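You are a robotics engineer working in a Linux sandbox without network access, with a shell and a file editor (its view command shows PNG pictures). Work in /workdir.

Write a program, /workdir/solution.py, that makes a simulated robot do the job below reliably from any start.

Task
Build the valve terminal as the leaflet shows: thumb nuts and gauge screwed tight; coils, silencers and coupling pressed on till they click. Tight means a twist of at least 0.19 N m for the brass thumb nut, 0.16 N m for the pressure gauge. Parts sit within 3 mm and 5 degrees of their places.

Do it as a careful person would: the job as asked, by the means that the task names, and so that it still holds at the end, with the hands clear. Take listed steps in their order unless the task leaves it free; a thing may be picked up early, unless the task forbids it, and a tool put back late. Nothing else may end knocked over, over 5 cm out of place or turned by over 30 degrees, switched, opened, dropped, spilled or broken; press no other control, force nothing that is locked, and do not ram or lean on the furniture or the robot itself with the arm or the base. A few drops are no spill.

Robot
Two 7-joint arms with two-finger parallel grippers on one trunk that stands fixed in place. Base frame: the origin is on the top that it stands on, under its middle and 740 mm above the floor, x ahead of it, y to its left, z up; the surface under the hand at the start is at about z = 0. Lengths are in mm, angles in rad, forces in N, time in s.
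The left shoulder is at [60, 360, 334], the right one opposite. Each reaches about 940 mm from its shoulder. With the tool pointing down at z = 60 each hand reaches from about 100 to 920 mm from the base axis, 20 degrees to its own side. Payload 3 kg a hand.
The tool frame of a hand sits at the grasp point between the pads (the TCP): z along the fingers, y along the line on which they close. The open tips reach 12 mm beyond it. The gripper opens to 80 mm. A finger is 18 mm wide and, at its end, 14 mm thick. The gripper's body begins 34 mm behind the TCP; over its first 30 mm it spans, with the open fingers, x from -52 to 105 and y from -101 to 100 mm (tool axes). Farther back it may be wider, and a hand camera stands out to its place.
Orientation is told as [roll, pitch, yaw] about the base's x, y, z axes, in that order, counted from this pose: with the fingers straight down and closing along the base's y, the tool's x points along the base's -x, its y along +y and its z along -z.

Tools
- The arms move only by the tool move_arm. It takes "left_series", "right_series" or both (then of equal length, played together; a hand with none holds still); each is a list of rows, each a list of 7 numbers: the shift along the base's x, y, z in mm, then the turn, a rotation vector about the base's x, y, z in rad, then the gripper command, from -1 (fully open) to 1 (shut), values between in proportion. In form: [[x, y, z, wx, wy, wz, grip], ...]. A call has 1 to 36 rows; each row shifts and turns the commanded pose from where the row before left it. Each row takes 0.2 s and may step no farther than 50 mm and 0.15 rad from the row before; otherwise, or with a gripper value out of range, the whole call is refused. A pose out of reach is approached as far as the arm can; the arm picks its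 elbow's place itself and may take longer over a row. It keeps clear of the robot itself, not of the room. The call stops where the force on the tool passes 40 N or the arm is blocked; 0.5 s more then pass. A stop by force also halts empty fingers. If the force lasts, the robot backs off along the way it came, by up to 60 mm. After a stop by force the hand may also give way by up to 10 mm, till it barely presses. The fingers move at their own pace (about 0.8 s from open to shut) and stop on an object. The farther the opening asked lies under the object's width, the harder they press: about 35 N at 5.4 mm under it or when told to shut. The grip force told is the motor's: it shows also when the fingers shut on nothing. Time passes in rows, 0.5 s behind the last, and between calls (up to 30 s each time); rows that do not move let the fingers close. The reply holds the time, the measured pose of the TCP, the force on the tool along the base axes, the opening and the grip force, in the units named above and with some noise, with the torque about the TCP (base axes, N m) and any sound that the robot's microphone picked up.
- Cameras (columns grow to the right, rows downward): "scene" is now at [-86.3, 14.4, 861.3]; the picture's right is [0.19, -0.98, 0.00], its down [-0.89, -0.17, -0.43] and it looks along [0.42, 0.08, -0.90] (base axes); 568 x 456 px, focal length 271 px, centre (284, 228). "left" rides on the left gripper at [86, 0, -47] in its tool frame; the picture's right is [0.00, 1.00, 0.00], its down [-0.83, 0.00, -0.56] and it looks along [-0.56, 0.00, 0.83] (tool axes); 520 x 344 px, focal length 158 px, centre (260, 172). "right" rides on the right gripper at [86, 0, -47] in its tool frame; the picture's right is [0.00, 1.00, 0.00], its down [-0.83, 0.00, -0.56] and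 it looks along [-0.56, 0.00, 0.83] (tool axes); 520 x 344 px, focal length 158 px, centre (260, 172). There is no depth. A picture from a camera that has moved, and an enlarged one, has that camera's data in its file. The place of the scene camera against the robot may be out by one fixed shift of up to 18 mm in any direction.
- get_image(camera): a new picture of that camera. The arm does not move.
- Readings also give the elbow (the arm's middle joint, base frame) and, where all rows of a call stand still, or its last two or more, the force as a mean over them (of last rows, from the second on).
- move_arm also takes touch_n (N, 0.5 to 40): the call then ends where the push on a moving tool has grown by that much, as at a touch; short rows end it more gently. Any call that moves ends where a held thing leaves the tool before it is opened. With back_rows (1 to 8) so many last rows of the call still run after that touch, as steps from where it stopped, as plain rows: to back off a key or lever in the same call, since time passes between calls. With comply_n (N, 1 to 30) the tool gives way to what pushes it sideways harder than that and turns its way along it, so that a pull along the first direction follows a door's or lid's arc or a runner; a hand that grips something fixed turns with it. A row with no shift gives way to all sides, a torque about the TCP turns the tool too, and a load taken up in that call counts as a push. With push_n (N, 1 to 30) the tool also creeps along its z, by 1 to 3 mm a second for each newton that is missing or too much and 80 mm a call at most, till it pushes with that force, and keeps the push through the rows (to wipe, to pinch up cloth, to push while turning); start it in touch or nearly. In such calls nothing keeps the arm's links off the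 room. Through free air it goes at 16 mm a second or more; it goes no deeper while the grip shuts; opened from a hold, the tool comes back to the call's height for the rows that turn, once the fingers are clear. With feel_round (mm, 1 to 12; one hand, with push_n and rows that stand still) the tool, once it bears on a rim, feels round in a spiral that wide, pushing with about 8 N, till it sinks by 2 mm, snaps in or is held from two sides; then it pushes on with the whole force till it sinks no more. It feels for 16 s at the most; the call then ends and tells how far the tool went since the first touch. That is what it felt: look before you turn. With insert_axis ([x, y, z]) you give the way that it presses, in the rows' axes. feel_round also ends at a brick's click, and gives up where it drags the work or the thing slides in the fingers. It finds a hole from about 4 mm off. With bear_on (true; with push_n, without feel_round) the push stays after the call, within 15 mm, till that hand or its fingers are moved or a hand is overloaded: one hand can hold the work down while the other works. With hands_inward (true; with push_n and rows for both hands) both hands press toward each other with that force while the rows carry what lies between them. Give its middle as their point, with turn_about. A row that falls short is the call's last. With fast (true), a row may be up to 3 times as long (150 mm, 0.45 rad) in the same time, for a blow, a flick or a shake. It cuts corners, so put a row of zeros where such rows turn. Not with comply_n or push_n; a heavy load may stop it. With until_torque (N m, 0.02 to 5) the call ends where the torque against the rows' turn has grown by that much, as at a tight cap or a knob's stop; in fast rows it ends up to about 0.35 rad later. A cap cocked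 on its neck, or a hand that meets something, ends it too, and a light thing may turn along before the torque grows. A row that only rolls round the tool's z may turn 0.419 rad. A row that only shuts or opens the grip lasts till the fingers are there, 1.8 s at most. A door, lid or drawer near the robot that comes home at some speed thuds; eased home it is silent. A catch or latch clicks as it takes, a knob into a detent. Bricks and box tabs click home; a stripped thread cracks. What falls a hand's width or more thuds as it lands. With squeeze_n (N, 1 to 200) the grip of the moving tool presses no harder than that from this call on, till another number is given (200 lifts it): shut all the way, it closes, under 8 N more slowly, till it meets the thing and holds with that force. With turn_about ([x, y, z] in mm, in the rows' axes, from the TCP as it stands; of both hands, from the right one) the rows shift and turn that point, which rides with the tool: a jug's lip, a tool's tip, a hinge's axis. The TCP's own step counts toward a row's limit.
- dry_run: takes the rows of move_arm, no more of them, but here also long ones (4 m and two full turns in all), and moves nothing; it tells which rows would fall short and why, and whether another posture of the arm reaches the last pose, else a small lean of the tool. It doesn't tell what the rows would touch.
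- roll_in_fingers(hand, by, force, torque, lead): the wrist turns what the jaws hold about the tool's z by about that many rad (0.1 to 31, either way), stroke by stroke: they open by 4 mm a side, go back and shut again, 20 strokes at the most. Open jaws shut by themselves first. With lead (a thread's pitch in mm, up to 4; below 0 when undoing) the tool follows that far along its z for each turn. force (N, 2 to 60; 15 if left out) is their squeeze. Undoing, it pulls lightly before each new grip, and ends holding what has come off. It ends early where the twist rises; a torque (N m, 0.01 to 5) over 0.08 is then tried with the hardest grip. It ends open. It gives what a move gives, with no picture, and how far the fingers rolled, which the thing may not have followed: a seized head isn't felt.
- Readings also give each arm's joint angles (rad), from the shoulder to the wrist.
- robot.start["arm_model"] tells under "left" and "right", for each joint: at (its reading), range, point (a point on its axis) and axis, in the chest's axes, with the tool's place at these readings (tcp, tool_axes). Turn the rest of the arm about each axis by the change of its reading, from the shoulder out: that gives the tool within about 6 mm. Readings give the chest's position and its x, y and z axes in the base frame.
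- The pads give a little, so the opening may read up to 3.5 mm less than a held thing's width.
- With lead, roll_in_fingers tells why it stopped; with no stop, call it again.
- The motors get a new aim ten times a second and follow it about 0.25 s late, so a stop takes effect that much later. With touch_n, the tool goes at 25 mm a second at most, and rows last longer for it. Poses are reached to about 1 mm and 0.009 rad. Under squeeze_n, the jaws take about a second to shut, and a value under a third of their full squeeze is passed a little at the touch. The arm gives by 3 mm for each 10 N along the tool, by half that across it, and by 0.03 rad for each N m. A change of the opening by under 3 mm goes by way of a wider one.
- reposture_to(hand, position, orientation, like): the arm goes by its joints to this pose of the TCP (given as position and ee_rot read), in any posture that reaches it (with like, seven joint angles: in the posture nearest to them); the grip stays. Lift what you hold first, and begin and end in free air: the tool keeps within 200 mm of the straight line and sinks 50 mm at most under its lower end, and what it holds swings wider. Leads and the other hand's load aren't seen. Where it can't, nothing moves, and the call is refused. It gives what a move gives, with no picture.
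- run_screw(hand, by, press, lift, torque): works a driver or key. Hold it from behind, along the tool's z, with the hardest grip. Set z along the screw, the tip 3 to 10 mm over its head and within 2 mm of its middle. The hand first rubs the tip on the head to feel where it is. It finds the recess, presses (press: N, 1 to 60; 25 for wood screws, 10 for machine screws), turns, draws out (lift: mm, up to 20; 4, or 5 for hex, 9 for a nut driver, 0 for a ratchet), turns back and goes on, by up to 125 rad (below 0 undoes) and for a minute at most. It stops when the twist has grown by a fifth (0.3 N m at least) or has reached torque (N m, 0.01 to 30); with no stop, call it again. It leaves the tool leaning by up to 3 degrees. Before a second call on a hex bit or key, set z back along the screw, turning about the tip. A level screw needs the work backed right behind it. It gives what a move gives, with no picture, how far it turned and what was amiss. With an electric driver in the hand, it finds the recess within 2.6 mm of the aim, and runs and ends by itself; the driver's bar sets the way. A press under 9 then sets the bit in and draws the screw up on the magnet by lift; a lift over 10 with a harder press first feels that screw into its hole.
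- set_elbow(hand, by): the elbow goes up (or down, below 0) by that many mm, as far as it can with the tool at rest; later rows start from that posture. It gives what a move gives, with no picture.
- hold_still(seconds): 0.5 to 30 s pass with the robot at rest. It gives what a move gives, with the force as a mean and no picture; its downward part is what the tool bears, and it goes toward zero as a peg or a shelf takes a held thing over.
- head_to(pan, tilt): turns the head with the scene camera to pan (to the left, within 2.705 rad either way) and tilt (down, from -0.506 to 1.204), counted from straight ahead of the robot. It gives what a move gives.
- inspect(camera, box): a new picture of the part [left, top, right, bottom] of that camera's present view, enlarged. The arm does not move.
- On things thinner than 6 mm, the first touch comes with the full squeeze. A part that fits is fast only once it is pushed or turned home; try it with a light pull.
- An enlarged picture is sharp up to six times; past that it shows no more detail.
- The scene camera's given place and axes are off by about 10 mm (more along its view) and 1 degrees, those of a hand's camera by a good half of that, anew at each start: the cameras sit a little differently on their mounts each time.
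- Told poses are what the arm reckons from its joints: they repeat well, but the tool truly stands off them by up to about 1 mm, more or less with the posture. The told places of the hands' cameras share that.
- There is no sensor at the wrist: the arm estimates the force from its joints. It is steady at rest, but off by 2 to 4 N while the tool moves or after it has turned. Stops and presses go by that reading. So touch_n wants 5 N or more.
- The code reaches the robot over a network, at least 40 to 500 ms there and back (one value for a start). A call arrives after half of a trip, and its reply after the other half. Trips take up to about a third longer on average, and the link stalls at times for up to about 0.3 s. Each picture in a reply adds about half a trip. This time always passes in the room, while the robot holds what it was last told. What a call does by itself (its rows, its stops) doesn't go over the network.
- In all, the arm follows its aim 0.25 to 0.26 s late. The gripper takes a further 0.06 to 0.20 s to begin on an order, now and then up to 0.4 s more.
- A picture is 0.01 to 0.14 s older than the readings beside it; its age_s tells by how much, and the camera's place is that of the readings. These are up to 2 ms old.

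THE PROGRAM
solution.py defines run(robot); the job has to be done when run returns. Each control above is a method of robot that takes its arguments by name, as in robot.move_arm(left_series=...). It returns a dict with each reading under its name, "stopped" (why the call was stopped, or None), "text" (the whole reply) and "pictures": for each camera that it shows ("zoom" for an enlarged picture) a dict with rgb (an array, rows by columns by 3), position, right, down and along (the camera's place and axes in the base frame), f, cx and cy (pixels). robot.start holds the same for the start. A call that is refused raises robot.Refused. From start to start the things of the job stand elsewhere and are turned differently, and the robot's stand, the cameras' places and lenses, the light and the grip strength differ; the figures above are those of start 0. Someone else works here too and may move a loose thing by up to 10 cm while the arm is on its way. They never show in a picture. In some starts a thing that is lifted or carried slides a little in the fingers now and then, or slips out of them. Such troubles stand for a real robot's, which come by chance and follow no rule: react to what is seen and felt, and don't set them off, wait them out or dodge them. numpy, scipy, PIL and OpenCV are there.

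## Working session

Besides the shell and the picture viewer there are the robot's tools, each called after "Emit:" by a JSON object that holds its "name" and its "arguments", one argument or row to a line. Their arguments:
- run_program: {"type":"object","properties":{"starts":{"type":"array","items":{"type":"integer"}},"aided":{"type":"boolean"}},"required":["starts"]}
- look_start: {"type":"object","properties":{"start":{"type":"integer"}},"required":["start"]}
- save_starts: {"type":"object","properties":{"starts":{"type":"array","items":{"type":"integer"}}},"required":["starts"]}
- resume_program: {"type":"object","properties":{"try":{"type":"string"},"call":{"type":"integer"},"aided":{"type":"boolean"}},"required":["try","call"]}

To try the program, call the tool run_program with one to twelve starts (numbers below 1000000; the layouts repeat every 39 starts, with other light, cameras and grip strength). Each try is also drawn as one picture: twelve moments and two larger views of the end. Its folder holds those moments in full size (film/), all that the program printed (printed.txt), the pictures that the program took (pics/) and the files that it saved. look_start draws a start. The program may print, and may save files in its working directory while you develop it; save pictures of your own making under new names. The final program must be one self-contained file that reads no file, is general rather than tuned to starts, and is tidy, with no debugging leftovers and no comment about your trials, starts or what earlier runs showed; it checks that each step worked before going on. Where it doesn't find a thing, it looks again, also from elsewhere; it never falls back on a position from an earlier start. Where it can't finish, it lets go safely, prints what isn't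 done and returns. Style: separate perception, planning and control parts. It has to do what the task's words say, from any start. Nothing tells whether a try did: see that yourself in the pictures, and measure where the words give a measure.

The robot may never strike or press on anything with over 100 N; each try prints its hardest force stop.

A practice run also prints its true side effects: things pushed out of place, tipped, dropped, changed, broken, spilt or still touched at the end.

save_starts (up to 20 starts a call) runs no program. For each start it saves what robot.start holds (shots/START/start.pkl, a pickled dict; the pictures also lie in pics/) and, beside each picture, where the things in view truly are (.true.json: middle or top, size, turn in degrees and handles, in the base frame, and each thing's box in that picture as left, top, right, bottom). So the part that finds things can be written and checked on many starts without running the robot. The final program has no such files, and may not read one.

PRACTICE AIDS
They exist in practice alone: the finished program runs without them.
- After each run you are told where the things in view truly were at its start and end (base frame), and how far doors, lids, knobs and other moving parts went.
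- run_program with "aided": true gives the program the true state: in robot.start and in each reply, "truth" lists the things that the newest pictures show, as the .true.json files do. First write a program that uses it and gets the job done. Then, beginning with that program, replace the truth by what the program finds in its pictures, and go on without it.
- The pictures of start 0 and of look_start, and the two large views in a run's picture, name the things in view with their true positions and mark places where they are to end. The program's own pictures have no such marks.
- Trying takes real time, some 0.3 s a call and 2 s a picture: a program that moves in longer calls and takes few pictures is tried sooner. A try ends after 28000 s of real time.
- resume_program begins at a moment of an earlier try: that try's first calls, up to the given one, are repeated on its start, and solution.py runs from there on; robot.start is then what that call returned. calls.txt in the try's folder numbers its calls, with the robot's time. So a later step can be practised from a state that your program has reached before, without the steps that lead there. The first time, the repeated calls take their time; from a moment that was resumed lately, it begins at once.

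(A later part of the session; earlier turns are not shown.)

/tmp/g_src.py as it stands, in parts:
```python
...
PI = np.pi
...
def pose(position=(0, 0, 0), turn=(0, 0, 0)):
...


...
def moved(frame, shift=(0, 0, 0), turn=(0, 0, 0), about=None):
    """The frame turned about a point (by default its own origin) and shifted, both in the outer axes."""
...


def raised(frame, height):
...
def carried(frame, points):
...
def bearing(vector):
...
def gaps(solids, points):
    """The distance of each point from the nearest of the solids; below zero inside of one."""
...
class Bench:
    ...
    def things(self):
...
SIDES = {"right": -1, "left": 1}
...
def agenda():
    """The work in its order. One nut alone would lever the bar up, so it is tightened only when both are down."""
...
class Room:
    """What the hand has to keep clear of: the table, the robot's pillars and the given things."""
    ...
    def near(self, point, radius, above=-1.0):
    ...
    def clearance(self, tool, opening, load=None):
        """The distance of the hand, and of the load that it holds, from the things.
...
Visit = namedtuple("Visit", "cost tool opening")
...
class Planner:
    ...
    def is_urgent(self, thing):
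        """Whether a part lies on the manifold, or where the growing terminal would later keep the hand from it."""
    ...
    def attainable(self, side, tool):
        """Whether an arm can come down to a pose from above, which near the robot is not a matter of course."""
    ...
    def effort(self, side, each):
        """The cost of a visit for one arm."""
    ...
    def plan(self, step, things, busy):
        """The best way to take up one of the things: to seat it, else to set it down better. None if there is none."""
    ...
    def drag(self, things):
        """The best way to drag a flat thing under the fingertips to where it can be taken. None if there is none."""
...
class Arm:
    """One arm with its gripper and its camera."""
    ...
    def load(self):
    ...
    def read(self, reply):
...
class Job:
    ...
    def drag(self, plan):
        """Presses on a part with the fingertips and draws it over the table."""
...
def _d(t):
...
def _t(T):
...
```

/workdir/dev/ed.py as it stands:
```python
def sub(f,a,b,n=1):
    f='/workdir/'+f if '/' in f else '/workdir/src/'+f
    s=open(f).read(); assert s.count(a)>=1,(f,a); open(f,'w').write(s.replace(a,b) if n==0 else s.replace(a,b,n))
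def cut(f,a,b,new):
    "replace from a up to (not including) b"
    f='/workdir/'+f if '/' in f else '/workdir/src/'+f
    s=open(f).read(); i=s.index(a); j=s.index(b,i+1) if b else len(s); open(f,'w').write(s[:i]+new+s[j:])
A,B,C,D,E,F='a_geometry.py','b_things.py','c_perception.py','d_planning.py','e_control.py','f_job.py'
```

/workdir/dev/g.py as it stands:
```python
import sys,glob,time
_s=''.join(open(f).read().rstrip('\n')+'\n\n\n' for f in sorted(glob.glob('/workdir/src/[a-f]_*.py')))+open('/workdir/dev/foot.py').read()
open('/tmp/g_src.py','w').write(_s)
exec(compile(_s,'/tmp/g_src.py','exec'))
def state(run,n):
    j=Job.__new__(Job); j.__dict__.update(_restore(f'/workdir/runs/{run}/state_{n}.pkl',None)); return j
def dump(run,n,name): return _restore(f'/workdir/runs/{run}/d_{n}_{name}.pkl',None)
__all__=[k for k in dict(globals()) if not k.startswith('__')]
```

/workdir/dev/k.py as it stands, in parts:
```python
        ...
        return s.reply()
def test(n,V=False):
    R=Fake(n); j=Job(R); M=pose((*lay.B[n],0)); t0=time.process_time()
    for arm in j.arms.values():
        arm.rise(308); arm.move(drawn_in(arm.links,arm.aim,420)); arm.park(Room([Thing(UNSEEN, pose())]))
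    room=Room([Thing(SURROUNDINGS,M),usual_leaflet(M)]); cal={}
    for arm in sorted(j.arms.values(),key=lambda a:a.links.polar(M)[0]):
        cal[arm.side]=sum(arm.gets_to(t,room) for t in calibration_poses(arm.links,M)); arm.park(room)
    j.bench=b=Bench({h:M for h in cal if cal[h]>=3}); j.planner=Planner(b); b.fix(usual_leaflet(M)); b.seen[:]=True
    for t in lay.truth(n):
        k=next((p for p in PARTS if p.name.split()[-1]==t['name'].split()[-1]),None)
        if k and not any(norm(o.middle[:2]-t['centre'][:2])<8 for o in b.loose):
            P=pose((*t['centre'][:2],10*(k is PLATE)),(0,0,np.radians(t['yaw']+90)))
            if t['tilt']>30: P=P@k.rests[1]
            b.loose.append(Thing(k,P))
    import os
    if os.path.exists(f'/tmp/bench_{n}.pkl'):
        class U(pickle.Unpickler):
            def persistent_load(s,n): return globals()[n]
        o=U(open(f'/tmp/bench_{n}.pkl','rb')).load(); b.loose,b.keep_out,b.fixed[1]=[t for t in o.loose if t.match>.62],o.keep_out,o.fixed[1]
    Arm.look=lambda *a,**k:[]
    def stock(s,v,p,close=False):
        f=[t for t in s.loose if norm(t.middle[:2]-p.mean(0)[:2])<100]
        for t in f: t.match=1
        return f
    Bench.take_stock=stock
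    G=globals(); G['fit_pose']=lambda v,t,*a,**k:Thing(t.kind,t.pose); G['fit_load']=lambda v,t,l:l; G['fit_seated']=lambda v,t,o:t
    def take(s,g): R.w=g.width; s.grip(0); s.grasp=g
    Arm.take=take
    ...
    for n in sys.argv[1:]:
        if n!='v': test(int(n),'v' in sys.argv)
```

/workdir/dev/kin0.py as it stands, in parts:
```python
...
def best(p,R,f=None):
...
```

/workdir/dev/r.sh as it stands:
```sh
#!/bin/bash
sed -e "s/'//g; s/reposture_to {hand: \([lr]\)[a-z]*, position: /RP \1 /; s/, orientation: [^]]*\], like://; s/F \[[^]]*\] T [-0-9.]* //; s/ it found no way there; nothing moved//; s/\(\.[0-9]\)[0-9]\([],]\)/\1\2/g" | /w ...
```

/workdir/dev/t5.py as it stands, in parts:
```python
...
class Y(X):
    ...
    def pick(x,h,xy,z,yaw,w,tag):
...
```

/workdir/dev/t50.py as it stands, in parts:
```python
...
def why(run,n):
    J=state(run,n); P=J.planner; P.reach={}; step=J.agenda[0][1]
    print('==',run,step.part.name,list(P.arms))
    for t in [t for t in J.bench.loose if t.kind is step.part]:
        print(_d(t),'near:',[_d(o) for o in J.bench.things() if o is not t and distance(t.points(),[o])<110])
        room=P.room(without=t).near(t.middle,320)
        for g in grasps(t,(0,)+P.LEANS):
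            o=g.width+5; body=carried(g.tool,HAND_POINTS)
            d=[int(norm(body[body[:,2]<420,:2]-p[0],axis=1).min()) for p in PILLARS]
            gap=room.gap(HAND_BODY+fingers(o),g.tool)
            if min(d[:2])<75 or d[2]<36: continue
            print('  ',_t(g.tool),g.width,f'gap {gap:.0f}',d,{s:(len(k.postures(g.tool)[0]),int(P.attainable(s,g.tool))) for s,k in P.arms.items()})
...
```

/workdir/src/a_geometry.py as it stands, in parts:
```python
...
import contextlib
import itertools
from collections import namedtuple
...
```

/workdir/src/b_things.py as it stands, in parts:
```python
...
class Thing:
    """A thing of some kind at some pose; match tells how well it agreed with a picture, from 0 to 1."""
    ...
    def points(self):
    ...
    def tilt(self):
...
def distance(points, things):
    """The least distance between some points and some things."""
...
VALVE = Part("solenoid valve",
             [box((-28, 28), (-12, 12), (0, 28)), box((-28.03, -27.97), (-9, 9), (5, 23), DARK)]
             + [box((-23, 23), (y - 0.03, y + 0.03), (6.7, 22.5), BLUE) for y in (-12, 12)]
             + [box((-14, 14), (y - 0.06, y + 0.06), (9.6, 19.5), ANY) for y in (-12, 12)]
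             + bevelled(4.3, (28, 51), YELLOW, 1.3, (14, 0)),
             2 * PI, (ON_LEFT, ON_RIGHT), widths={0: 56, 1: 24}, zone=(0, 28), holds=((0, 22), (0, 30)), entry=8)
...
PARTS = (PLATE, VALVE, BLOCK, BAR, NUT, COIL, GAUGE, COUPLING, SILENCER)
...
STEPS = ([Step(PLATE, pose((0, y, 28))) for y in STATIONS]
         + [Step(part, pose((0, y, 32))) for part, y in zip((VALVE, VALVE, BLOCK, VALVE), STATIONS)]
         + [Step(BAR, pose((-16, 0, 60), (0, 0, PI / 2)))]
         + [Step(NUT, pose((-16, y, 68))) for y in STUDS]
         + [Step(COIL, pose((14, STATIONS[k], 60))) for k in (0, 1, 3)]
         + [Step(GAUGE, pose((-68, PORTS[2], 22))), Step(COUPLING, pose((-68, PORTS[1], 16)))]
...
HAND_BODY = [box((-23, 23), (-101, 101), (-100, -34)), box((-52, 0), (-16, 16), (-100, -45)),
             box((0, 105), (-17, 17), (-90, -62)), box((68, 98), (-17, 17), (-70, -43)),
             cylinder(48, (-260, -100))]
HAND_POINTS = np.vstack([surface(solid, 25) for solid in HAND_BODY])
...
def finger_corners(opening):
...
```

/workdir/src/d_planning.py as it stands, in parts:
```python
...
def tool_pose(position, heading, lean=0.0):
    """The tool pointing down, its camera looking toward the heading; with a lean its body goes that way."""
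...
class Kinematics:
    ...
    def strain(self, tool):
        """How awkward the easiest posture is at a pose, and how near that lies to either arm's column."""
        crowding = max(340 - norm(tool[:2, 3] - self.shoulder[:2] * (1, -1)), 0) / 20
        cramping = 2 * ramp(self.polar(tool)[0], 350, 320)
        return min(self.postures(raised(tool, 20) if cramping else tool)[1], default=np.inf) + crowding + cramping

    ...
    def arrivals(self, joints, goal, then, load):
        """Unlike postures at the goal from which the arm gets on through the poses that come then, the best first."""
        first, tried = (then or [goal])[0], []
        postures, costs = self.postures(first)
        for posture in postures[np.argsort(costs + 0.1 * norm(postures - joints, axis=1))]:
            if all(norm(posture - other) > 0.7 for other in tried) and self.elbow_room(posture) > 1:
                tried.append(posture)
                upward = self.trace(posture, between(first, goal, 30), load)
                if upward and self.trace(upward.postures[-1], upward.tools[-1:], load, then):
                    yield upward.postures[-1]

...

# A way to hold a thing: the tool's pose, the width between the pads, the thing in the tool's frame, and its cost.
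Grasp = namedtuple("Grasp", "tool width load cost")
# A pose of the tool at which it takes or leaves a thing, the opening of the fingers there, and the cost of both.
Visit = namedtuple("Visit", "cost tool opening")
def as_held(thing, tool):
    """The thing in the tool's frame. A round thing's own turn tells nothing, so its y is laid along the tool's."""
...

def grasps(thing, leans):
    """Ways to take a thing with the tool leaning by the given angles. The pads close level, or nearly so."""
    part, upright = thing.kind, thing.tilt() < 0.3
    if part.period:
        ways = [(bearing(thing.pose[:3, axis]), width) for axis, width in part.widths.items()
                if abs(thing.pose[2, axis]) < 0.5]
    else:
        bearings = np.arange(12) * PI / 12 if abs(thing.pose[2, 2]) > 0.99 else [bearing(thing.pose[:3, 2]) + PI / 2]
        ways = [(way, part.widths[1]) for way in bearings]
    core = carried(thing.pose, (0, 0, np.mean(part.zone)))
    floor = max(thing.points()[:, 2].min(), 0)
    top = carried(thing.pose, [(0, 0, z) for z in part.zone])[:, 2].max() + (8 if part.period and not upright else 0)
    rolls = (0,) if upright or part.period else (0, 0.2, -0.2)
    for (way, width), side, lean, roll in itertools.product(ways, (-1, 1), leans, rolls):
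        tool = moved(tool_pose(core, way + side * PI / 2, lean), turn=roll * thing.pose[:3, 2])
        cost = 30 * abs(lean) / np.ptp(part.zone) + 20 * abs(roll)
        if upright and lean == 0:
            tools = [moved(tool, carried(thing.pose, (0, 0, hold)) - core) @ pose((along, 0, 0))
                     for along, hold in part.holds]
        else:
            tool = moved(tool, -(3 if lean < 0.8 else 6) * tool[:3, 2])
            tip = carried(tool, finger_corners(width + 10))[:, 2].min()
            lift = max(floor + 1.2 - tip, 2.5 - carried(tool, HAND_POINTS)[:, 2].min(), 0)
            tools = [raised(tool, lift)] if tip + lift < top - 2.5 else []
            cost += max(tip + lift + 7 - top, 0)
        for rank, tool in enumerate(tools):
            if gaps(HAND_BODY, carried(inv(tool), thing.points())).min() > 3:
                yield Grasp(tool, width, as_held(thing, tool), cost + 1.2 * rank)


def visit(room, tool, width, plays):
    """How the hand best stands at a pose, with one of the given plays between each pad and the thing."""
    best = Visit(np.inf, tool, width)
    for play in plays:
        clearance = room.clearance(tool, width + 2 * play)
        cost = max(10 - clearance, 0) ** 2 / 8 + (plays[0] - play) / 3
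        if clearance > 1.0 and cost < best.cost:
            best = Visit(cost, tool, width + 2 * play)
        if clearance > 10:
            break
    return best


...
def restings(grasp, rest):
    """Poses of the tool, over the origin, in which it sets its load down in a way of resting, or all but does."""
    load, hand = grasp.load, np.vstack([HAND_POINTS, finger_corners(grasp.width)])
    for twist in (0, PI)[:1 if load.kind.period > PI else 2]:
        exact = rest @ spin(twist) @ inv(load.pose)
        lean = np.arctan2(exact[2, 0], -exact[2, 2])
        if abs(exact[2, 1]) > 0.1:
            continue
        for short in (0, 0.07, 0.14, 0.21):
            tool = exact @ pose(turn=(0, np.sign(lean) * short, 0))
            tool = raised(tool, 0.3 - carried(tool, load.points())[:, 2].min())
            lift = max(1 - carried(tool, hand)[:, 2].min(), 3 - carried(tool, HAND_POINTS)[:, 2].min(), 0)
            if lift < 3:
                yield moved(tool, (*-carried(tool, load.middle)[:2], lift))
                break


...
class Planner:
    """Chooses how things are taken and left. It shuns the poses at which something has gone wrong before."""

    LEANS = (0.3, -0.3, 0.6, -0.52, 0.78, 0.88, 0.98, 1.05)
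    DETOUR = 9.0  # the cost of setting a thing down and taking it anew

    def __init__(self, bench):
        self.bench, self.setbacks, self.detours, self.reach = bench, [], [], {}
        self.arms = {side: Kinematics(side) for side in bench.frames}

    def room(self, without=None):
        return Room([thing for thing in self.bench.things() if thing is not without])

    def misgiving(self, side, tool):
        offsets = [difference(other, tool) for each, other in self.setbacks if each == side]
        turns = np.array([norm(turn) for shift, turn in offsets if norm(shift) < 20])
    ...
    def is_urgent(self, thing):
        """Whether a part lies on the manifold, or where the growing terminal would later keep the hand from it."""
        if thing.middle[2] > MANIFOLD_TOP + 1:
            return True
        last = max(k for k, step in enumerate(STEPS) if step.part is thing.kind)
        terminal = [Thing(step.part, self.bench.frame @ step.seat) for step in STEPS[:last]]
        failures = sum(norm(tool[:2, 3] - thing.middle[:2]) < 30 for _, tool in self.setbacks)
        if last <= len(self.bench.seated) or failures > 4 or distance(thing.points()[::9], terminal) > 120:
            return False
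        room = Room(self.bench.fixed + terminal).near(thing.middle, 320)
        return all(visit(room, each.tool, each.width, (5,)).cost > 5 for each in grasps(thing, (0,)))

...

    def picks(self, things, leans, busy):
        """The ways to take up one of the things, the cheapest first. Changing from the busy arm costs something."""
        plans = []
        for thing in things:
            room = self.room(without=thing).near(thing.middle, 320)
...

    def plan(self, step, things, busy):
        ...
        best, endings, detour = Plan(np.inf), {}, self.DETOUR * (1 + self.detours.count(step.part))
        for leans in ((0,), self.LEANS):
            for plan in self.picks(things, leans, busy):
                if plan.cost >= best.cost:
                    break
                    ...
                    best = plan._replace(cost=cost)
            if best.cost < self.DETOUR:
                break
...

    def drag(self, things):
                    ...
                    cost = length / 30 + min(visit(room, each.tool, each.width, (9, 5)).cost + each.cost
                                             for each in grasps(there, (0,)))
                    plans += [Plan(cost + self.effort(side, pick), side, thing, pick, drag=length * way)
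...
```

```bash
cd /workdir/dev && export OMP_NUM_THREADS=1 OPENBLAS_NUM_THREADS=1 && python - <<'E'
from ed import *
cut(D,"        first, tried = (then or [goal])[0], []","                tried.append(posture)",'''        first, tried = (then or [goal])[0], []
        postures, costs = self.postures(first)
        postures = postures[np.argsort(costs + 0.1 * norm(postures - joints, axis=1))]
        elbow_room = functools.cache(lambda k: self.elbow_room(postures[k]))
        for least, (k, posture) in itertools.product((14, 2), enumerate(postures)):
            if all(norm(posture - other) > 0.7 for other in tried) and elbow_room(k) > least:
''')
sub(A,"import itertools","import functools\nimport itertools")
sub(D,"max(340 - norm(tool[:2, 3] - self.shoulder[:2] * (1, -1)), 0) / 20","max(320 - norm(tool[:2, 3] - self.shoulder[:2] * (1, -1)), 0) / 40")
cut(D,"# A way to hold a thing:","# A pose of the tool at which",'''# A way to hold a thing: the tool's pose, the width that the fingers have to span and the one that they close to, the
# thing in the tool's frame, and its cost.
Grasp = namedtuple("Grasp", "tool span width load cost")
''')
cut(D,"def grasps(thing","def visit(",'''def grasps(thing, leans=(0,), twists=(0,)):
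    """Ways to take a thing with the tool leaning by the given angles. The pads close level, or nearly so.

    With a twist they close askew to the thing's sides, and turn it square to themselves.
    """
    part, upright = thing.kind, thing.tilt() < 0.3
    if part.period:
        ways = [(bearing(thing.pose[:3, axis]), width) for axis, width in part.widths.items()
                if abs(thing.pose[2, axis]) < 0.5]
    elif abs(thing.pose[2, 2]) > 0.99:
        ways, twists = [(way + twists[0] / 2, part.widths[1]) for way in np.arange(12) * PI / 12], (0,)
    else:
        ways = [(bearing(thing.pose[:3, 2]) + PI / 2, part.widths[1])]
    core = carried(thing.pose, (0, 0, np.mean(part.zone)))
    floor = max(thing.points()[:, 2].min(), 0)
    top = carried(thing.pose, [(0, 0, z) for z in part.zone])[:, 2].max() + (8 if part.period and not upright else 0)
    rolls = (0,) if upright or part.period else (0, 0.2, -0.2)
    for (way, width), side, lean, roll in itertools.product(ways, (-1, 1), leans, rolls):
        tool = moved(tool_pose(core, way + side * PI / 2, lean), turn=roll * thing.pose[:3, 2])
        if upright and lean == 0:
            tools = [(1.2 * rank, moved(tool, carried(thing.pose, (0, 0, hold)) - core) @ pose((along, 0, 0)))
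                     for rank, (along, hold) in enumerate(part.holds)]
        else:
            tool = moved(tool, -(3 if lean < 0.8 else 6) * tool[:3, 2])
            tip = carried(tool, finger_corners(width + 10))[:, 2].min()
            least = max(floor + 1.2 - tip, 2.5 - carried(tool, HAND_POINTS)[:, 2].min(), 0)
            tools = [(max(tip + lift + 7 - top, 0) + (lift - least) / 3, raised(tool, lift))
                     for lift in (least, least + 6) if tip + lift < top - 2.5 - (lift - least)]
        for (cost, tool), twist in itertools.product(tools, twists):
            if gaps(HAND_BODY, carried(inv(tool), thing.points())).min() > 3:
                cost += 30 * abs(lean) / np.ptp(part.zone) + 20 * abs(roll) + 10 * abs(twist)
                span = (width + 18 * abs(np.sin(twist))) / np.cos(twist)
                yield Grasp(moved(tool, turn=(0, 0, twist)), span, width, as_held(thing, tool), cost)


''')
sub(D,"grasps(thing, (0,))","grasps(thing)"); sub(D,"grasps(there, (0,))","grasps(there)")
sub(D,"def picks(self, things, leans, busy):","def picks(self, things, leans, twists, busy):")
sub(D,"grasps(thing, leans):\n                pick = visit(room, grasp.tool, grasp.width,","grasps(thing, leans, twists):\n                pick = visit(room, grasp.tool, grasp.span,")
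sub(D,"for leans in ((0,), self.LEANS):\n            for plan in self.picks(things, leans, busy):","for leans, twists, enough in self.CHOICES:\n            for plan in self.picks(things, leans, twists, busy):")
sub(D,"if best.cost < self.DETOUR:","if best.cost < enough:")
sub(D,"taking it anew\n","""taking it anew
    # Leans and twists that are tried in turn, and the cost under which a plan is good enough to try no more.
    CHOICES = (((0,), (0,), DETOUR), (LEANS, (0,), 2.5 * DETOUR), ((0, *LEANS), (0.25, -0.25, 0.45, -0.45), np.inf))
""")
E
grep -n "top = carried\|top - " ../src/d_planning.py | head; python - <<'E'
s=open('/workdir/dev/k.py').read()
s=s.replace("def test(n,V=False):\n","def test(n,V=False):\n    run=None\n    if '_' in n: run=n; n=int(n.split('start')[1])%39\n    n=int(n)\n")
s=s.replace("    Arm.look=lambda","""    if run:
        class U(pickle.Unpickler):
            def persistent_load(s,n): return globals().get(n)
        L=sorted(glob.glob(f'/workdir/runs/{run}/state_*.pkl'),key=lambda f:int(f.split('_')[-1][:-4]))
        o=U(open(L[0],'rb')).load()['bench']; tr=b.loose; b.loose,b.keep_out,b.fixed[1]=[t for t in o.loose if t.match>.62],o.keep_out,o.fixed[1]
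        b.loose+=[t for t in tr if t.kind in PARTS and all(norm(t.middle-u.middle)>30 for u in b.loose)]
    Arm.look=lambda""")
s=s.replace("test(int(n),","test(n,").replace("continue\n        R.w","print('   missing',step.part.name); continue\n        R.w")
open('/workdir/dev/k.py','w').write(s)
E
sed -i 's/grasps(t,(0,)+P.LEANS)/grasps(t,(0,)+P.LEANS)/' t50.py; python t50.py 025_start39/246 | head -30; timeout 550 python k.py 025_start88 025_start56 025_start55 025_start58
```

```text
430:    top = carried(thing.pose, [(0, 0, z) for z in part.zone])[:, 2].max() + (8 if part.period and not upright else 0)
442:                     for lift in (least, least + 6) if tip + lift < top - 2.5 - (lift - least)]
== 025_start39 solenoid valve ['left', 'right']
valve(421.9,147.7,-0.0 y-125.5 t0.0 m0.78) near: ['manifold(355.4,99.5,0.0 y-0.0 t0.0 m1.00)', 'leaflet(536.3,120.7,0.0 y-0.0 t62.0 m0.83)', 'plate(355.4,165.5,28.0 y-0.0 t0.0 m1.00)', 'plate(355.4,121.5,28.0 y-0.0 t0.0 m1.00)', 'plate(355.4,77.5,28.0 y-0.0 t0.0 m1.00)', 'plate(355.3,33.5,28.0 y-0.0 t0.0 m1.00)', 'valve(355.4,165.5,32.0 y-0.0 t0.0 m1.00)', 'valve(355.4,121.5,32.0 y-0.0 t0.0 m1.00)', 'block(355.4,77.5,32.0 y-0.0 t0.0 m1.00)', 'nut(459.7,31.8,0.0 y-177.9 t0.0 m0.97)', 'coil(465.1,251.5,-0.0 y42.2 t0.0 m0.73)']
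   [421.9,147.7,22.0 h144 l0] 56 gap -4 [522, 366, 353] {'left': (45, 1), 'right': (49, 1)}
   [421.9,147.7,30.0 h144 l0] 56 gap -2 [522, 366, 353] {'left': (43, 1), 'right': (49, 1)}
   [421.2,148.2,22.9 h144 l-17] 56 gap -19 [522, 296, 334] {'left': (164, 1), 'right': (58, 1)}
   [422.6,147.2,22.9 h144 l17] 56 gap -6 [522, 382, 361] {'left': (45, 1), 'right': (47, 1)}
   [420.5,148.7,16.5 h144 l-34] 56 gap -21 [522, 232, 320] {'left': (124, 1), 'right': (57, 1)}
   [420.5,148.7,22.5 h144 l-34] 56 gap -21 [522, 232, 320] {'left': (124, 1), 'right': (57, 1)}
   [423.1,146.9,16.6 h144 l30] 56 gap -11 [522, 397, 367] {'left': (44, 1), 'right': (43, 1)}
   [423.1,146.9,22.6 h144 l30] 56 gap -6 [522, 397, 367] {'left': (44, 1), 'right': (43, 1)}
   [420.2,149.0,16.1 h144 l-45] 56 gap -23 [522, 202, 313] {'left': (0, 1), 'right': (57, 1)}
   [420.2,149.0,22.1 h144 l-45] 56 gap -23 [522, 202, 313] {'left': (0, 1), 'right': (52, 1)}
   [418.1,150.4,17.8 h144 l-50] 56 gap -23 [522, 186, 309] {'left': (0, 1), 'right': (51, 1)}
   [418.1,150.4,23.8 h144 l-50] 56 gap -23 [522, 186, 309] {'left': (0, 1), 'right': (51, 1)}
   [417.8,150.6,20.6 h144 l-56] 56 gap -23 [522, 173, 307] {'left': (0, 1), 'right': (45, 1)}
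   [417.8,150.6,26.6 h144 l-56] 56 gap -23 [522, 173, 307] {'left': (0, 1), 'right': (48, 1)}
   [417.7,150.8,25.2 h144 l-60] 56 gap -23 [523, 166, 306] {'left': (0, 1), 'right': (44, 1)}
   [417.7,150.8,31.2 h144 l-60] 56 gap -23 [523, 166, 306] {'left': (0, 1), 'right': (45, 1)}
   [421.9,147.7,22.0 h-36 l0] 56 gap -4 [522, 313, 353] {'left': (66, 1), 'right': (44, 1)}
   [421.9,147.7,30.0 h-36 l0] 56 gap -2 [522, 313, 353] {'left': (68, 1), 'right': (44, 1)}
   [422.6,147.2,22.9 h-36 l-17] 56 gap -6 [522, 337, 361] {'left': (68, 1), 'right': (43, 1)}
   [421.2,148.2,22.9 h-36 l17] 56 gap -19 [522, 290, 334] {'left': (169, 1), 'right': (44, 1)}
   [423.3,146.7,16.5 h-36 l-34] 56 gap -10 [522, 363, 370] {'left': (65, 1), 'right': (41, 1)}
   [423.3,146.7,22.5 h-36 l-34] 56 gap -5 [522, 363, 370] {'left': (67, 1), 'right': (41, 1)}
   [420.7,148.6,16.6 h-36 l30] 56 gap -23 [522, 248, 323] {'left': (127, 1), 'right': (40, 1)}
   [420.7,148.6,22.6 h-36 l30] 56 gap -23 [522, 248, 323] {'left': (127, 1), 'right': (42, 1)}
   [423.6,146.5,16.1 h-36 l-45] 56 gap -4 [522, 381, 375] {'left': (62, 1), 'right': (37, 1)}
   [423.6,146.5,22.1 h-36 l-45] 56 gap -3 [522, 381, 375] {'left': (63, 1), 'right': (37, 1)}
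   [425.7,145.0,17.8 h-36 l-50] 56 gap -5 [522, 393, 380] {'left': (59, 1), 'right': (37, 1)}
   [425.7,145.0,23.8 h-36 l-50] 56 gap -2 [522, 393, 380] {'left': (61, 1), 'right': (34, 1)}
trying again: the right arm finds no way to [ 339. -408.  114.]
10 (355, -300) {'right': 5, 'left': 5} t865 cpu94 (31.8, 'seal plate') {'rep': 162, 'setdown': 3, 'swap': 12}
trying again: the left arm fell short of [158. 144.  46.]
17 (355, -50) {'right': 5, 'left': 5} t668 cpu67 (33.9, 'valve coil') {'rep': 87, 'swap': 6, 'setdown': 1}
   missing pressure gauge
16 (305, -50) {'right': 5, 'left': 5} t700 cpu80 (18.2, 'valve coil') {'rep': 97, 'swap': 4, 'setdown': 3}
trying again: the right arm finds no way to [ 249. -317.  143.]
trying again: the right arm finds no way to [ 287. -430.  114.]
   missing hose coupling
   missing silencer
19 (355, -400) {'right': 5, 'left': 5} t893 cpu106 (29.6, 'seal plate') {'rep': 182, 'setdown': 3, 'swap': 9}
```

```bash
cd /workdir/dev && export OMP_NUM_THREADS=1 OPENBLAS_NUM_THREADS=1 && grep -n "^==\|^plan\|^trying\|limit" ../runs/025_start39/out.txt | head -40 | cut -c1-200; cat > t60.py <<'E'
from g import *
import glob
for f in sorted(glob.glob('/workdir/runs/025_start39/state_*.pkl'),key=lambda f:int(f.split('_')[-1][:-4])):
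    n=int(f.split('_')[-1][:-4]); J=state('025_start39',n); P=J.planner
    print(n,[(_d(t),P.is_urgent(t)) for t in J.bench.loose if t.kind is VALVE])
t=[t for t in J.bench.loose if t.kind is VALVE][0]
terminal=[Thing(s.part,J.bench.frame@s.seat) for s in STEPS[:7]]
for g in grasps(t): print(_t(g.tool),g.width,[(o.kind.name,round(Room([o]).clearance(g.tool,g.width+10),1)) for o in J.bench.things() if o is not t and Room([o]).clearance(g.tool,g.width+10)<8])
p=P.plan(J.agenda[0][1],[t],'left'); print(p and (p.cost,_t(p.pick.tool)))
E
python t60.py
```

```text
90:== put_on 0 seal plate call 73 t93
91:plan: seal plate of 1: None 
92:plan: seal plate of 4: left cost 7.0 plate(280.4,303.6,10.0 y-172.7 t0.0 m0.74) [280.4,303.6,19.5 h-83 l0] w56 o74 c0.0 cpu0.5
101:plan: seal plate of 1: left cost 5.0 plate(280.0,302.6,10.0 y-172.8 t0.0 m0.92) [280.0,302.6,19.5 h97 l0] w56 o74 c0.0 
125:  #100 t154  {left: 10, push_n: 8, comply_n: 3} [355.4, 167.1, 40.2] [0.0, -0.024, -1.569] F [-0.5, 0.6, -0.4] T -0.21 o 55.3 q [0.6, 0.2, 0.0, 2.8, 0.2, 0.1, -1.1] stopped in row 8 (left hand): t
131:== put_on 1 seal plate call 104 t159
132:plan: seal plate of 1: None 
133:plan: seal plate of 3: left cost 9.5 plate(273.8,362.8,10.0 y174.5 t0.0 m0.89) [273.8,362.8,19.5 h-95 l0] w56 o74 c0.0 cpu1.2
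142:plan: seal plate of 1: left cost 9.3 plate(273.9,362.5,9.9 y174.6 t0.0 m0.94) [273.9,362.5,19.4 h-95 l0] w56 o74 c0.0 
168:== put_on 2 seal plate call 132 t205
169:plan: seal plate of 1: None 
170:plan: seal plate of 2: left cost 4.7 plate(277.1,407.2,10.0 y-178.3 t0.0 m0.88) [277.1,407.2,19.5 h-88 l0] w56 o74 c0.0 
178:plan: seal plate of 1: left cost 4.6 plate(277.4,407.1,9.9 y-178.2 t0.0 m0.92) [277.4,407.1,19.4 h-88 l0] w56 o74 c0.0 
204:== put_on 3 seal plate call 159 t243
205:plan: seal plate of 1: None 
206:plan: seal plate of 1: left cost 5.3 plate(284.6,462.2,10.0 y-177.1 t0.0 m0.90) [284.6,462.2,19.5 h-87 l0] w56 o74 c0.0 
211:plan: seal plate of 1: left cost 5.3 plate(283.6,461.8,10.0 y-177.1 t0.0 m0.91) [283.6,461.8,19.5 h-87 l0] w56 o74 c0.0 
230:  #178 t280  {left: 6, push_n: 10, feel_round: 3} [354.7, 36.3, 40.2] [0.002, -0.023, 1.575] F [0.5, 0.3, 1.8] T -0.1 o 55.3 q  the left tool went since the first touch: [-1.1, 2.0, -7.8] stopped 
235:== put_on 4 solenoid valve call 181 t283
236:plan: solenoid valve of 1: None 
237:plan: solenoid valve of 3: left cost 2.0 valve(218.4,7.3,-0.0 y69.0 t0.0 m0.79) [218.4,7.3,22.0 h-21 l0] w56 o74 c0.0 
242:plan: solenoid valve of 1: left cost 1.9 valve(216.9,8.4,-0.0 y69.3 t0.0 m0.85) [216.9,8.4,22.0 h-21 l0] w56 o74 c0.0 
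265:== put_on 5 solenoid valve call 202 t316
266:plan: solenoid valve of 1: None 
267:plan: solenoid valve of 2: left cost 3.2 valve(398.3,503.2,0.0 y7.1 t0.0 m0.72) [398.3,503.2,22.0 h-83 l0] w56 o74 c0.0 
272:plan: solenoid valve of 1: left cost 2.5 valve(398.2,500.4,-0.0 y7.8 t0.0 m0.95) [398.2,500.4,22.0 h-82 l0] w56 o74 c0.0 
297:== put_on 6 blanking block call 225 t346
298:plan: blanking block of 1: None 
299:plan: blanking block of 1: left cost 0.8 block(544.3,404.6,-0.0 y172.2 t0.0 m0.93) [544.3,404.6,22.0 h82 l0] w56 o74 c0.0 
304:plan: blanking block of 1: left cost 0.7 block(547.1,403.4,-0.0 y171.6 t0.0 m0.98) [547.1,403.4,22.0 h82 l0] w56 o74 c0.0 
327:== put_on 7 solenoid valve call 246 t385
328:plan: solenoid valve of 1: None 
330:plan: solenoid valve of 2: left cost 9.3 nut(459.7,31.8,0.0 y-177.9 t0.0 m0.97) [459.7,31.8,15.5 h0 l0] w24.5 o42.5 c0.0 cpu5.5
335:plan: solenoid valve of 1: left cost 9.3 nut(461.9,30.9,0.0 y-179.5 t0.0 m0.94) [461.9,30.9,15.5 h0 l0] w24.5 o42.5 c0.0 cpu2.6
358:plan: solenoid valve of 1: None 
360:plan: solenoid valve of 1: left cost 10.1 coil(465.1,251.5,-0.0 y42.2 t0.0 m0.73) [465.1,251.4,18.0 h-15 l0] w24.6 o42.6 c0.0 cpu3.3
365:plan: solenoid valve of 1: left cost 9.8 coil(467.0,250.6,-0.0 y38.1 t0.0 m0.84) [467.0,250.6,18.0 h-15 l0] w24.6 o42.6 c0.0 cpu3.0
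387:plan: solenoid valve of 1: None 
396:plan: solenoid valve of 1: left cost 22.0 valve(423.0,147.5,-0.0 y-126.7 t0.0 m0.93) [424.1,148.9,16.5 h53 l-34] w24 o29.0 c9.7 
401:plan: solenoid valve of 1: None cpu4.2
73 [('valve(398.3,503.2,0.0 y7.1 t0.0 m0.72)', False), ('valve(421.9,147.7,-0.0 y-125.5 t0.0 m0.78)', True), ('valve(218.4,7.3,-0.0 y69.0 t0.0 m0.79)', False)]
104 [('valve(398.3,503.2,0.0 y7.1 t0.0 m0.72)', False), ('valve(421.9,147.7,-0.0 y-125.5 t0.0 m0.78)', True), ('valve(218.4,7.3,-0.0 y69.0 t0.0 m0.79)', False)]
132 [('valve(398.3,503.2,0.0 y7.1 t0.0 m0.72)', False), ('valve(421.9,147.7,-0.0 y-125.5 t0.0 m0.78)', True), ('valve(218.4,7.3,-0.0 y69.0 t0.0 m0.79)', False)]
159 [('valve(398.3,503.2,0.0 y7.1 t0.0 m0.72)', False), ('valve(421.9,147.7,-0.0 y-125.5 t0.0 m0.78)', True), ('valve(218.4,7.3,-0.0 y69.0 t0.0 m0.79)', False)]
181 [('valve(398.3,503.2,0.0 y7.1 t0.0 m0.72)', False), ('valve(421.9,147.7,-0.0 y-125.5 t0.0 m0.78)', True), ('valve(218.4,7.3,-0.0 y69.0 t0.0 m0.79)', False)]
202 [('valve(398.3,503.2,0.0 y7.1 t0.0 m0.72)', False), ('valve(421.9,147.7,-0.0 y-125.5 t0.0 m0.78)', True)]
225 [('valve(421.9,147.7,-0.0 y-125.5 t0.0 m0.78)', True)]
246 [('valve(421.9,147.7,-0.0 y-125.5 t0.0 m0.78)', False)]
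[421.9,147.7,22.0 h144 l0] 56 [('manifold', np.float64(-1.2)), ('seal plate', np.float64(0.5)), ('solenoid valve', np.float64(-2.4)), ('solenoid valve', np.float64(-4.0)), ('blanking block', np.float64(-4.0))]
[421.9,147.7,30.0 h144 l0] 56 [('manifold', np.float64(-1.2)), ('seal plate', np.float64(4.1)), ('solenoid valve', np.float64(-2.4)), ('solenoid valve', np.float64(-1.8)), ('blanking block', np.float64(4.0))]
[421.9,147.7,22.0 h-36 l0] 56 [('manifold', np.float64(-1.2)), ('seal plate', np.float64(0.5)), ('solenoid valve', np.float64(1.0)), ('solenoid valve', np.float64(-4.0)), ('blanking block', np.float64(-4.0))]
[421.9,147.7,30.0 h-36 l0] 56 [('manifold', np.float64(-1.2)), ('seal plate', np.float64(4.1)), ('solenoid valve', np.float64(-1.8)), ('blanking block', np.float64(4.0))]
[421.9,147.7,22.0 h-126 l0] 24 [('manifold', np.float64(-2.0)), ('seal plate', np.float64(2.6)), ('solenoid valve', np.float64(-11.2)), ('solenoid valve', np.float64(7.0))]
[421.9,147.7,30.0 h-126 l0] 24 [('manifold', np.float64(-2.0)), ('seal plate', np.float64(6.6)), ('solenoid valve', np.float64(-11.2)), ('solenoid valve', np.float64(7.3))]
[421.9,147.7,22.0 h54 l0] 24 [('manifold', np.float64(-2.0)), ('seal plate', np.float64(2.6)), ('solenoid valve', np.float64(-11.2)), ('solenoid valve', np.float64(6.7)), ('blanking block', np.float64(5.0))]
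[421.9,147.7,30.0 h54 l0] 24 [('manifold', np.float64(-2.0)), ('seal plate', np.float64(6.6)), ('solenoid valve', np.float64(-11.2))]
plan: solenoid valve of 1: left cost 11.6 valve(421.9,147.7,-0.0 y-125.5 t0.0 m0.78) [421.9,147.7,30.0 h-21 l0] w56 o72.39291592510425 c5.8 cpu2.6
(np.float64(11.568895277449743), '[421.9,147.7,30.0 h-21 l0]')
```

```bash
cd /workdir/dev && export OMP_NUM_THREADS=1 OPENBLAS_NUM_THREADS=1 && cat > t61.py <<'E'
"coverage of picks near the manifold"
from g import *
J=state('025_start39',73); P=J.planner; b=J.bench; b.loose=[]; b.keep_out=b.keep_out[:1]
rng=np.random.default_rng(0); t0=time.time()
def level_of(t):
    room=P.room(without=t).near(t.middle,320)
    for k,(leans,twists,_) in enumerate(P.CHOICES):
        for g in grasps(t,leans,twists):
            if visit(room,g.tool,g.span,(2.5,)).cost<np.inf and any(P.effort(s,Visit(0,g.tool,0))<np.inf and P.attainable(s,g.tool) for s in SIDES): return str(k)
    return 'd' if P.drag([t]) else 'X'
import collections
for kind in PARTS[1:]:
    last=max(k for k,s in enumerate(STEPS) if s.part is kind); C=collections.Counter(); bad=[]
    while sum(C.values())<40:
        t=Thing(kind,b.frame@pose((rng.uniform(-160,200),rng.uniform(-260,260),0),(0,0,rng.uniform(0,2*PI))))
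        if not 4<distance(t.points(),b.fixed)<22 or distance(t.points()*(1,1,0)+(0,0,60),b.fixed[1:])<3: continue
        r=''
        for n in (0,last):
            b.seated=[Thing(s.part,b.frame@s.seat) for s in STEPS[:n]]; r+=level_of(t)
        C[r]+=1
        if 'X' in r: bad.append((r,*carried(inv(b.frame),t.middle)[:2].round().astype(int).tolist(),int(np.degrees(bearing(t.pose[:3,0])))))
    print(kind.name,dict(C),bad[:5],round(time.time()-t0),flush=True)
E
timeout 570 python t61.py | grep -v "^drag"
```

```text
solenoid valve {'00': 38, '11': 2} [] 2
blanking block {'00': 35, '11': 5} [] 3
clamp bar {'00': 38, 'dd': 1, '02': 1} [] 8
thumb nut {'01': 6, '00': 29, '11': 5} [] 11
valve coil {'00': 38, '01': 2} [] 13
pressure gauge {'00': 40} [] 14
hose coupling {'00': 40} [] 16
silencer {'00': 39, '01': 1} [] 17
```

```bash
cd /workdir && cat dev/s.sh; sed -n 118,130p runs/025_start39/out.txt | cut -c1-260; echo; sed -n 222,233p runs/025_start39/out.txt | cut -c1-300; echo;  sed -n 119,126p runs/025_start55/out.txt | cut -c1-260
```

```text
#!/bin/bash
# shorten log lines
sed -e 's/TRUE-est/TE/g; s/stopped in row/ST/; s/; the commanded pose is now the measured one//; s/until_torque/ut/; s/ (\(left\|right\) hand)//; s/ q $//; s/ q  / /' | cut -c1-${1:-200}
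  #94 dry ok
  #95 t147  {left: 1} [355.1, 165.4, 113.9] [0.0, -0.007, -1.569] F [-1.3, -0.8, 1.0] T -0.03 o 55.3 q 
  #96 t148  {left: 2} [354.9, 165.6, 65.7] [0.0, -0.007, -1.569] F [1.3, 1.8, -0.3] T 0.1 o 55.3 q 
  #97 inspect left [178, 184, 325, 281]
fit_load: plate(0.2,0.0,9.5 y90.0 t179.7 m1.00) -> plate(0.3,-0.0,8.0 y90.0 t178.7 m0.82) TRUE-est [ 0.1 -1.8 -0.7] y90.0 t0 
  #98 t150  {left: 4, touch_n: 8} [354.9, 166.0, 52.4] [0.0, -0.025, -1.569] F [-1.1, -2.2, -0.5] T 0.08 o 55.3 q 
  #99 t152  {left: 8, touch_n: 6} [355.0, 166.5, 48.0] [0.0, -0.024, -1.567] F [0.8, 0.6, -0.7] T -0.13 o 55.3 q  stopped in row 6 (left hand): the force on the tool changed by as much as was asked; the commanded pose now lies on the row's line, as far along a
  #100 t154  {left: 10, push_n: 8, comply_n: 3} [355.4, 167.1, 40.2] [0.0, -0.024, -1.569] F [-0.5, 0.6, -0.4] T -0.21 o 55.3 q [0.6, 0.2, 0.0, 2.8, 0.2, 0.1, -1.1] stopped in row 8 (left hand): the force on the tool passed its limit at 40 N (the readings are 
  #101 t156  {left: 6, push_n: 8, comply_n: 3} [355.4, 167.1, 40.2] [0.0, -0.023, -1.569] F [-2.5, 1.5, 9.9] T -0.24 o 55.3 q 
  #102 t158  {left: 1} [355.4, 167.2, 40.2] [0.0, -0.024, -1.569] F [-0.3, 0.3, -0.9] T -0.32 o 70.3 q 
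  #103 t159  {left: 4} [354.8, 167.4, 111.7] [0.002, -0.018, -1.569] F [-0.7, -1.0, -3.5] T -0.35 o 70.3 q 
  #104 inspect left [204, 135, 308, 204]
fit_seated: plate(355.4,165.5,28.0 y-0.0 t0.0 m1.00) -> plate(355.2,165.7,27.4 y0.2 t0.2 m1.00) TRUE-est [-0.4  0.5  0. ] y90.0 t0 

  #171 t267  {left: 26} [356.0, 33.9, 114.1] [0.0, -0.005, 1.574] F [-0.1, 0.6, -1.1] T 0.05 o 55.3 q [-0.0, 0.2, 0.8, 2.6, -0.3, 0.4, -3.6]
  #172 t268  {left: 2} [354.9, 34.4, 65.5] [0.0, -0.005, 1.573] F [1.1, 2.2, 0.5] T -0.02 o 55.3 q 
  #173 inspect left [177, 184, 325, 282]
fit_load: plate(0.6,0.0,9.2 y-90.0 t179.8 m1.00) -> plate(0.6,-0.1,10.0 y-89.9 t178.8 m0.81) TRUE-est [ 0.  -1.8  1.5] y90.0 t1 
  #174 t270  {left: 3, touch_n: 8} [355.8, 34.2, 54.2] [0.002, -0.023, 1.575] F [-0.2, -0.7, -1.9] T 0.23 o 55.3 q 
  #175 t271  {left: 1, touch_n: 8} [355.7, 34.2, 54.5] [0.002, -0.023, 1.575] F [-0.5, 0.0, -0.9] T 0.0 o 55.3 q 
  #176 t273  {left: 10, touch_n: 6} [355.7, 33.8, 48.4] [0.002, -0.024, 1.575] F [0.7, 0.0, 2.1] T -0.18 o 55.3 q [0.2, 0.4, 0.6, 2.5, -0.7, 0.4, -3.4] stopped in row 7 (left hand): the force on the tool changed by as much as was asked; the commanded pose now lies on the row's line, as far along as 
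  #177 t275  {left: 9, push_n: 8, comply_n: 3} [356.0, 34.2, 47.9] [0.002, -0.024, 1.575] F [0.8, 3.2, 7.0] T -0.2 o 55.3 q [0.2, 0.4, 0.6, 2.5, -0.7, 0.4, -3.4]
  #178 t280  {left: 6, push_n: 10, feel_round: 3} [354.7, 36.3, 40.2] [0.002, -0.023, 1.575] F [0.5, 0.3, 1.8] T -0.1 o 55.3 q  the left tool went since the first touch: [-1.1, 2.0, -7.8] stopped in row 6 (left hand): the force on the tool passed its limit at 40 N (the readings are from after the st
  #179 t281  {left: 1} [354.7, 36.3, 40.2] [0.002, -0.023, 1.575] F [-0.1, 1.0, 1.1] T -0.12 o 70.3 q 
  #180 t283  {left: 4} [354.8, 36.7, 114.4] [0.002, -0.021, 1.574] F [2.1, -0.6, 0.6] T -0.52 o 70.3 q 
  #181 inspect left [202, 129, 307, 198]

  #97 inspect left [167, 191, 352, 314]
fit_load: plate(-0.3,0.0,9.5 y-90.0 t180.0 m1.00) -> plate(-0.1,-0.0,9.6 y-90.0 t180.0 m0.88) TRUE-est [-0.3  1.4  0.1] y-90.0 t0 
  #98 t166  {left: 3, touch_n: 8} [305.3, 14.8, 54.6] [-0.005, 0.0, -1.569] F [-1.6, -0.3, -0.4] T 0.08 o 55.7 q 
  #99 t168  {left: 10, touch_n: 6} [305.7, 13.8, 48.5] [-0.005, 0.0, -1.569] F [1.6, -2.6, 0.1] T -0.1 o 55.7 q [0.9, 0.3, 0.0, 2.6, 0.0, 0.2, -0.6] stopped in row 7 (left hand): the force on the tool changed by as much as was asked; the commanded pose now lie
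  #100 t171  {left: 9, push_n: 8, comply_n: 3} [305.6, 14.0, 48.1] [-0.004, 0.002, -1.567] F [0.5, 0.5, 7.5] T 0.04 o 55.7 q [0.9, 0.3, 0.0, 2.6, -0.0, 0.2, -0.6]
  #101 t174  {left: 6, push_n: 10, feel_round: 3} [305.1, 14.8, 40.8] [-0.002, 0.003, -1.574] F [0.6, -2.2, -0.5] T -0.23 o 55.7 q  the left tool went since the first touch: [-0.6, 0.6, -7.2] stopped in row 6 (left hand): the force on the tool passed its limit
  #102 t175  {left: 1} [305.1, 14.8, 40.8] [0.0, 0.003, -1.574] F [0.8, -2.2, -0.5] T -0.19 o 69.7 q 
  #103 t177  {left: 4} [305.3, 14.3, 114.9] [0.002, 0.002, -1.574] F [2.0, -2.3, -3.0] T -0.4 o 69.7 q 
```

```bash
cd /workdir && sed -n 1,117p runs/025_start39/out.txt | grep -v "inspect\|reposture\|dry" | tail -32 | sh dev/r.sh 210; grep -h "^fit_load" runs/025_start39/out.txt | sed 's/.*->//' | cut -c1-100
```

```text
find_manifold: manifold(358.7,93.0,-5.9 y-1.7 t0.0 m1.00) 
calibrate: [ 4.153  0.741 -4.27   0.007  0.005 -0.014] [355.352  99.539] -0.0001 agree 4.89/5 
  #47 t68  {right: 1} [296.8, 136.6, 210.2] [0.005, -0.005, 0.694] o 80.1
find_manifold: manifold(362.3,92.0,0.0 y-0.0 t0.0 m1.00) 
  #50 t70  {right: 5} [323.6, 142.7, 130.0] [0.005, -0.003, 0.094] o 80.1
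find_manifold: manifold(359.8,92.0,0.0 y-0.0 t0.0 m0.99) 
  #53 t72  {right: 7} [350.4, 90.0, 125.3] [0.002, -0.002, 1.002] o 80.1
find_manifold: manifold(361.3,97.8,-3.7 y-0.0 t0.0 m0.99) 
  #56 t75  {right: 7} [408.0, 89.0, 130.4] [0.005, -0.005, 1.899] o 80.1
find_manifold: manifold(359.2,103.2,-3.8 y-0.0 t0.0 m1.00) 
  #59 t78  {right: 5} [414.3, 61.4, 210.3] [0.001, -0.004, 1.293] o 80.1
find_manifold: manifold(359.8,95.8,0.0 y-0.0 t0.0 m1.00) 
calibrate: [ 3.709 -2.139 -0.701 -0.009  0.013  0.007] [354.981  98.537] -0.0032 agree 4.81/5 
calibrate: [ 26.593 -15.208   6.069  -0.024  -0.038  -0.007] [355.352  99.539] -0.0001 agree 1.89/6 cpu0.6
  #66 head_to 0 1.2
  #67 get_image scene
find_leaflet: leaflet(536.3,120.7,0.0 y-0.0 t62.0 m0.83) cpu1.3
take_stock: plate(284.4,465.3,10.0 y-177.2 t0.0 m0.74) plate(277.3,409.5,10.0 y-178.5 t0.0 m0.69) plate(274.1,364.4,10.0 y174.4 t0.0 m0.71) plate(280.4,303.6,10.0 y-172.7 t0.0 m0.74) block(544.3,404.6,-0.0 y172
== put_on 0 seal plate call 73 t93
plan: seal plate of 1: None 
plan: seal plate of 4: left cost 7.0 plate(280.4,303.6,10.0 y-172.7 t0.0 m0.74) [280.4,303.6,19.5 h-83 l0] w56 o74 c0.0 cpu0.5
  #79 t120  {left: 1} [279.7, 304.0, 114.1] [0.005, -0.002, -1.443] o 73.8
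take_stock: plate(273.8,362.8,10.0 y174.5 t0.0 m0.89) plate(280.0,302.6,10.0 y-172.8 t0.0 m0.92) cpu0.8
plan: seal plate of 1: left cost 5.0 plate(280.0,302.6,10.0 y-172.8 t0.0 m0.92) [280.0,302.6,19.5 h97 l0] w56 o74 c0.0 
  #82 t128  {left: 23} [279.9, 303.0, 114.4] [0.002, -0.003, 1.697] o 73.8 q [1.6, 0.2, -1.5, 2.8, -2.6, -0.4, -1.8]
  #83 t129  {left: 4} [280.0, 303.0, 33.5] [0.002, -0.007, 1.698] o 73.8
fit[fetch]: plate(280.0,302.6,10.0 y-172.8 t0.0 m0.92) -> plate(280.5,302.7,9.9 y-172.6 t0.0 m0.96)  TE [-0.5  0.3  0.1] y-83.0 t0
fit[fetch]: plate(280.5,302.7,9.9 y-172.6 t0.0 m0.96) -> plate(280.1,302.6,9.9 y-172.7 t0.0 m0.92)  TE [-0.1  0.4  0.1] y-83.0 t0
  #85 t131  {left: 1} [280.0, 302.9, 34.0] [0.002, -0.003, 1.7] o 73.8
  #86 t132  {left: 4, touch_n: 8} [280.2, 302.8, 19.4] [0.004, -0.005, 1.7] o 73.8
  #87 t134  {left: 1} [280.2, 302.8, 19.4] [0.004, -0.003, 1.7] o 55.3
  #88 t136  {left: 5} [279.4, 302.4, 114.3] [0.003, 0.0, 1.7] o 55.3
 plate(0.3,-0.0,8.0 y90.0 t178.7 m0.82) TRUE-est [ 0.1 -1.8 -0.7] y90.0 t0 
 plate(1.0,-0.1,10.1 y-90.0 t179.9 m0.79) TRUE-est [-0.5 -0.5 -0.3] y90.0 t4 
 plate(0.4,-0.1,9.5 y-90.1 t180.0 m0.74) TRUE-est [-0.1  0.7  0.1] y-90.0 t0 
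 plate(0.6,-0.1,10.0 y-89.9 t178.8 m0.81) TRUE-est [ 0.  -1.8  1.5] y90.0 t1 
 valve(-0.9,0.0,22.1 y89.9 t179.9 m0.97) TRUE-est [-0.4 -0.   0.4] y-90.0 t0 
 valve(0.3,0.0,21.8 y90.0 t179.7 m0.82) TRUE-est [0.3 0.1 0.4] y-90.0 t0 
 block(-0.1,-0.0,19.9 y90.0 t178.9 m0.62) TRUE-est [-0.  -1.4 -0.6] y90.0 t0 
 nut(-0.3,-0.0,16.2 y-180.0 t180.0 m0.62) TRUE-est [-0.4 -1.4  0.9] y-10.0 t1 
 coil(-0.4,-0.0,17.3 y-180.0 t179.6 m0.45) TRUE-est [-0.7  0.3  0.8] y-75.0 t0 
```

```bash
cd /workdir && sed -n '/^def fit_pose/,/^class Ground/p' src/c_perception.py
```

```text
def fit_pose(views, thing, leeway, others=(), axes=np.eye(3), reach=4.0, pivot=None):
    """Refines the pose of a thing until its edges lie on those of the pictures.

    leeway: how far it may be off, as three shifts and three turns along the given axes.
    pivot:  the point in its own frame about which it may be turned, if that is not its middle.
    """
    kind, frame, leeway = thing.kind, thing.pose, np.array(leeway, float)
    change, pivot = np.zeros(6), kind.middle if pivot is None else pivot
    for search in (reach, reach, reach / 2, 1.2, 0.8):
        edges = [find_edges(view, kind, frame, search, others) for view in views]
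        points, normals, weights = (np.concatenate([each[k] for each in edges]) for k in range(3))
        if np.count_nonzero(weights) < 10:
            return Thing(kind, thing.pose, 0.0)
        eyes = np.concatenate([each.normals @ view.pose[:3, 3] for each, view in zip(edges, views)])
        tolerance = max(0.35, max(each.grain for each in edges))
        for scale in np.geomspace(max(search, tolerance), max(search / 4, 0.6 * tolerance), 5):
            placed = carried(frame, points)
            misses = np.sum(normals * placed, 1) - eyes
            slopes = np.c_[normals @ axes, np.cross(placed - carried(frame, pivot), normals) @ axes]
            trust = weights / (1 + (misses / scale) ** 2) ** 2 / tolerance ** 2
            change -= np.linalg.solve(slopes.T * trust @ slopes + np.diag(leeway ** -2),
                                      slopes.T * trust @ misses + change / leeway ** 2)
            frame = moved(thing.pose, axes @ change[:3], axes @ change[3:], carried(thing.pose, pivot))
    return Thing(kind, frame, np.mean((weights > 0) * (1 - ramp(np.abs(misses), tolerance, 2 * tolerance))))


def best_first(scored):
    return sorted(scored, key=lambda each: -each[0])


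# A patch of one colour in a Ground: its middle cell, the bearing of its length, its area and all its cells.
Seed = namedtuple("Seed", "colour cell way area cells")


class Ground:
```

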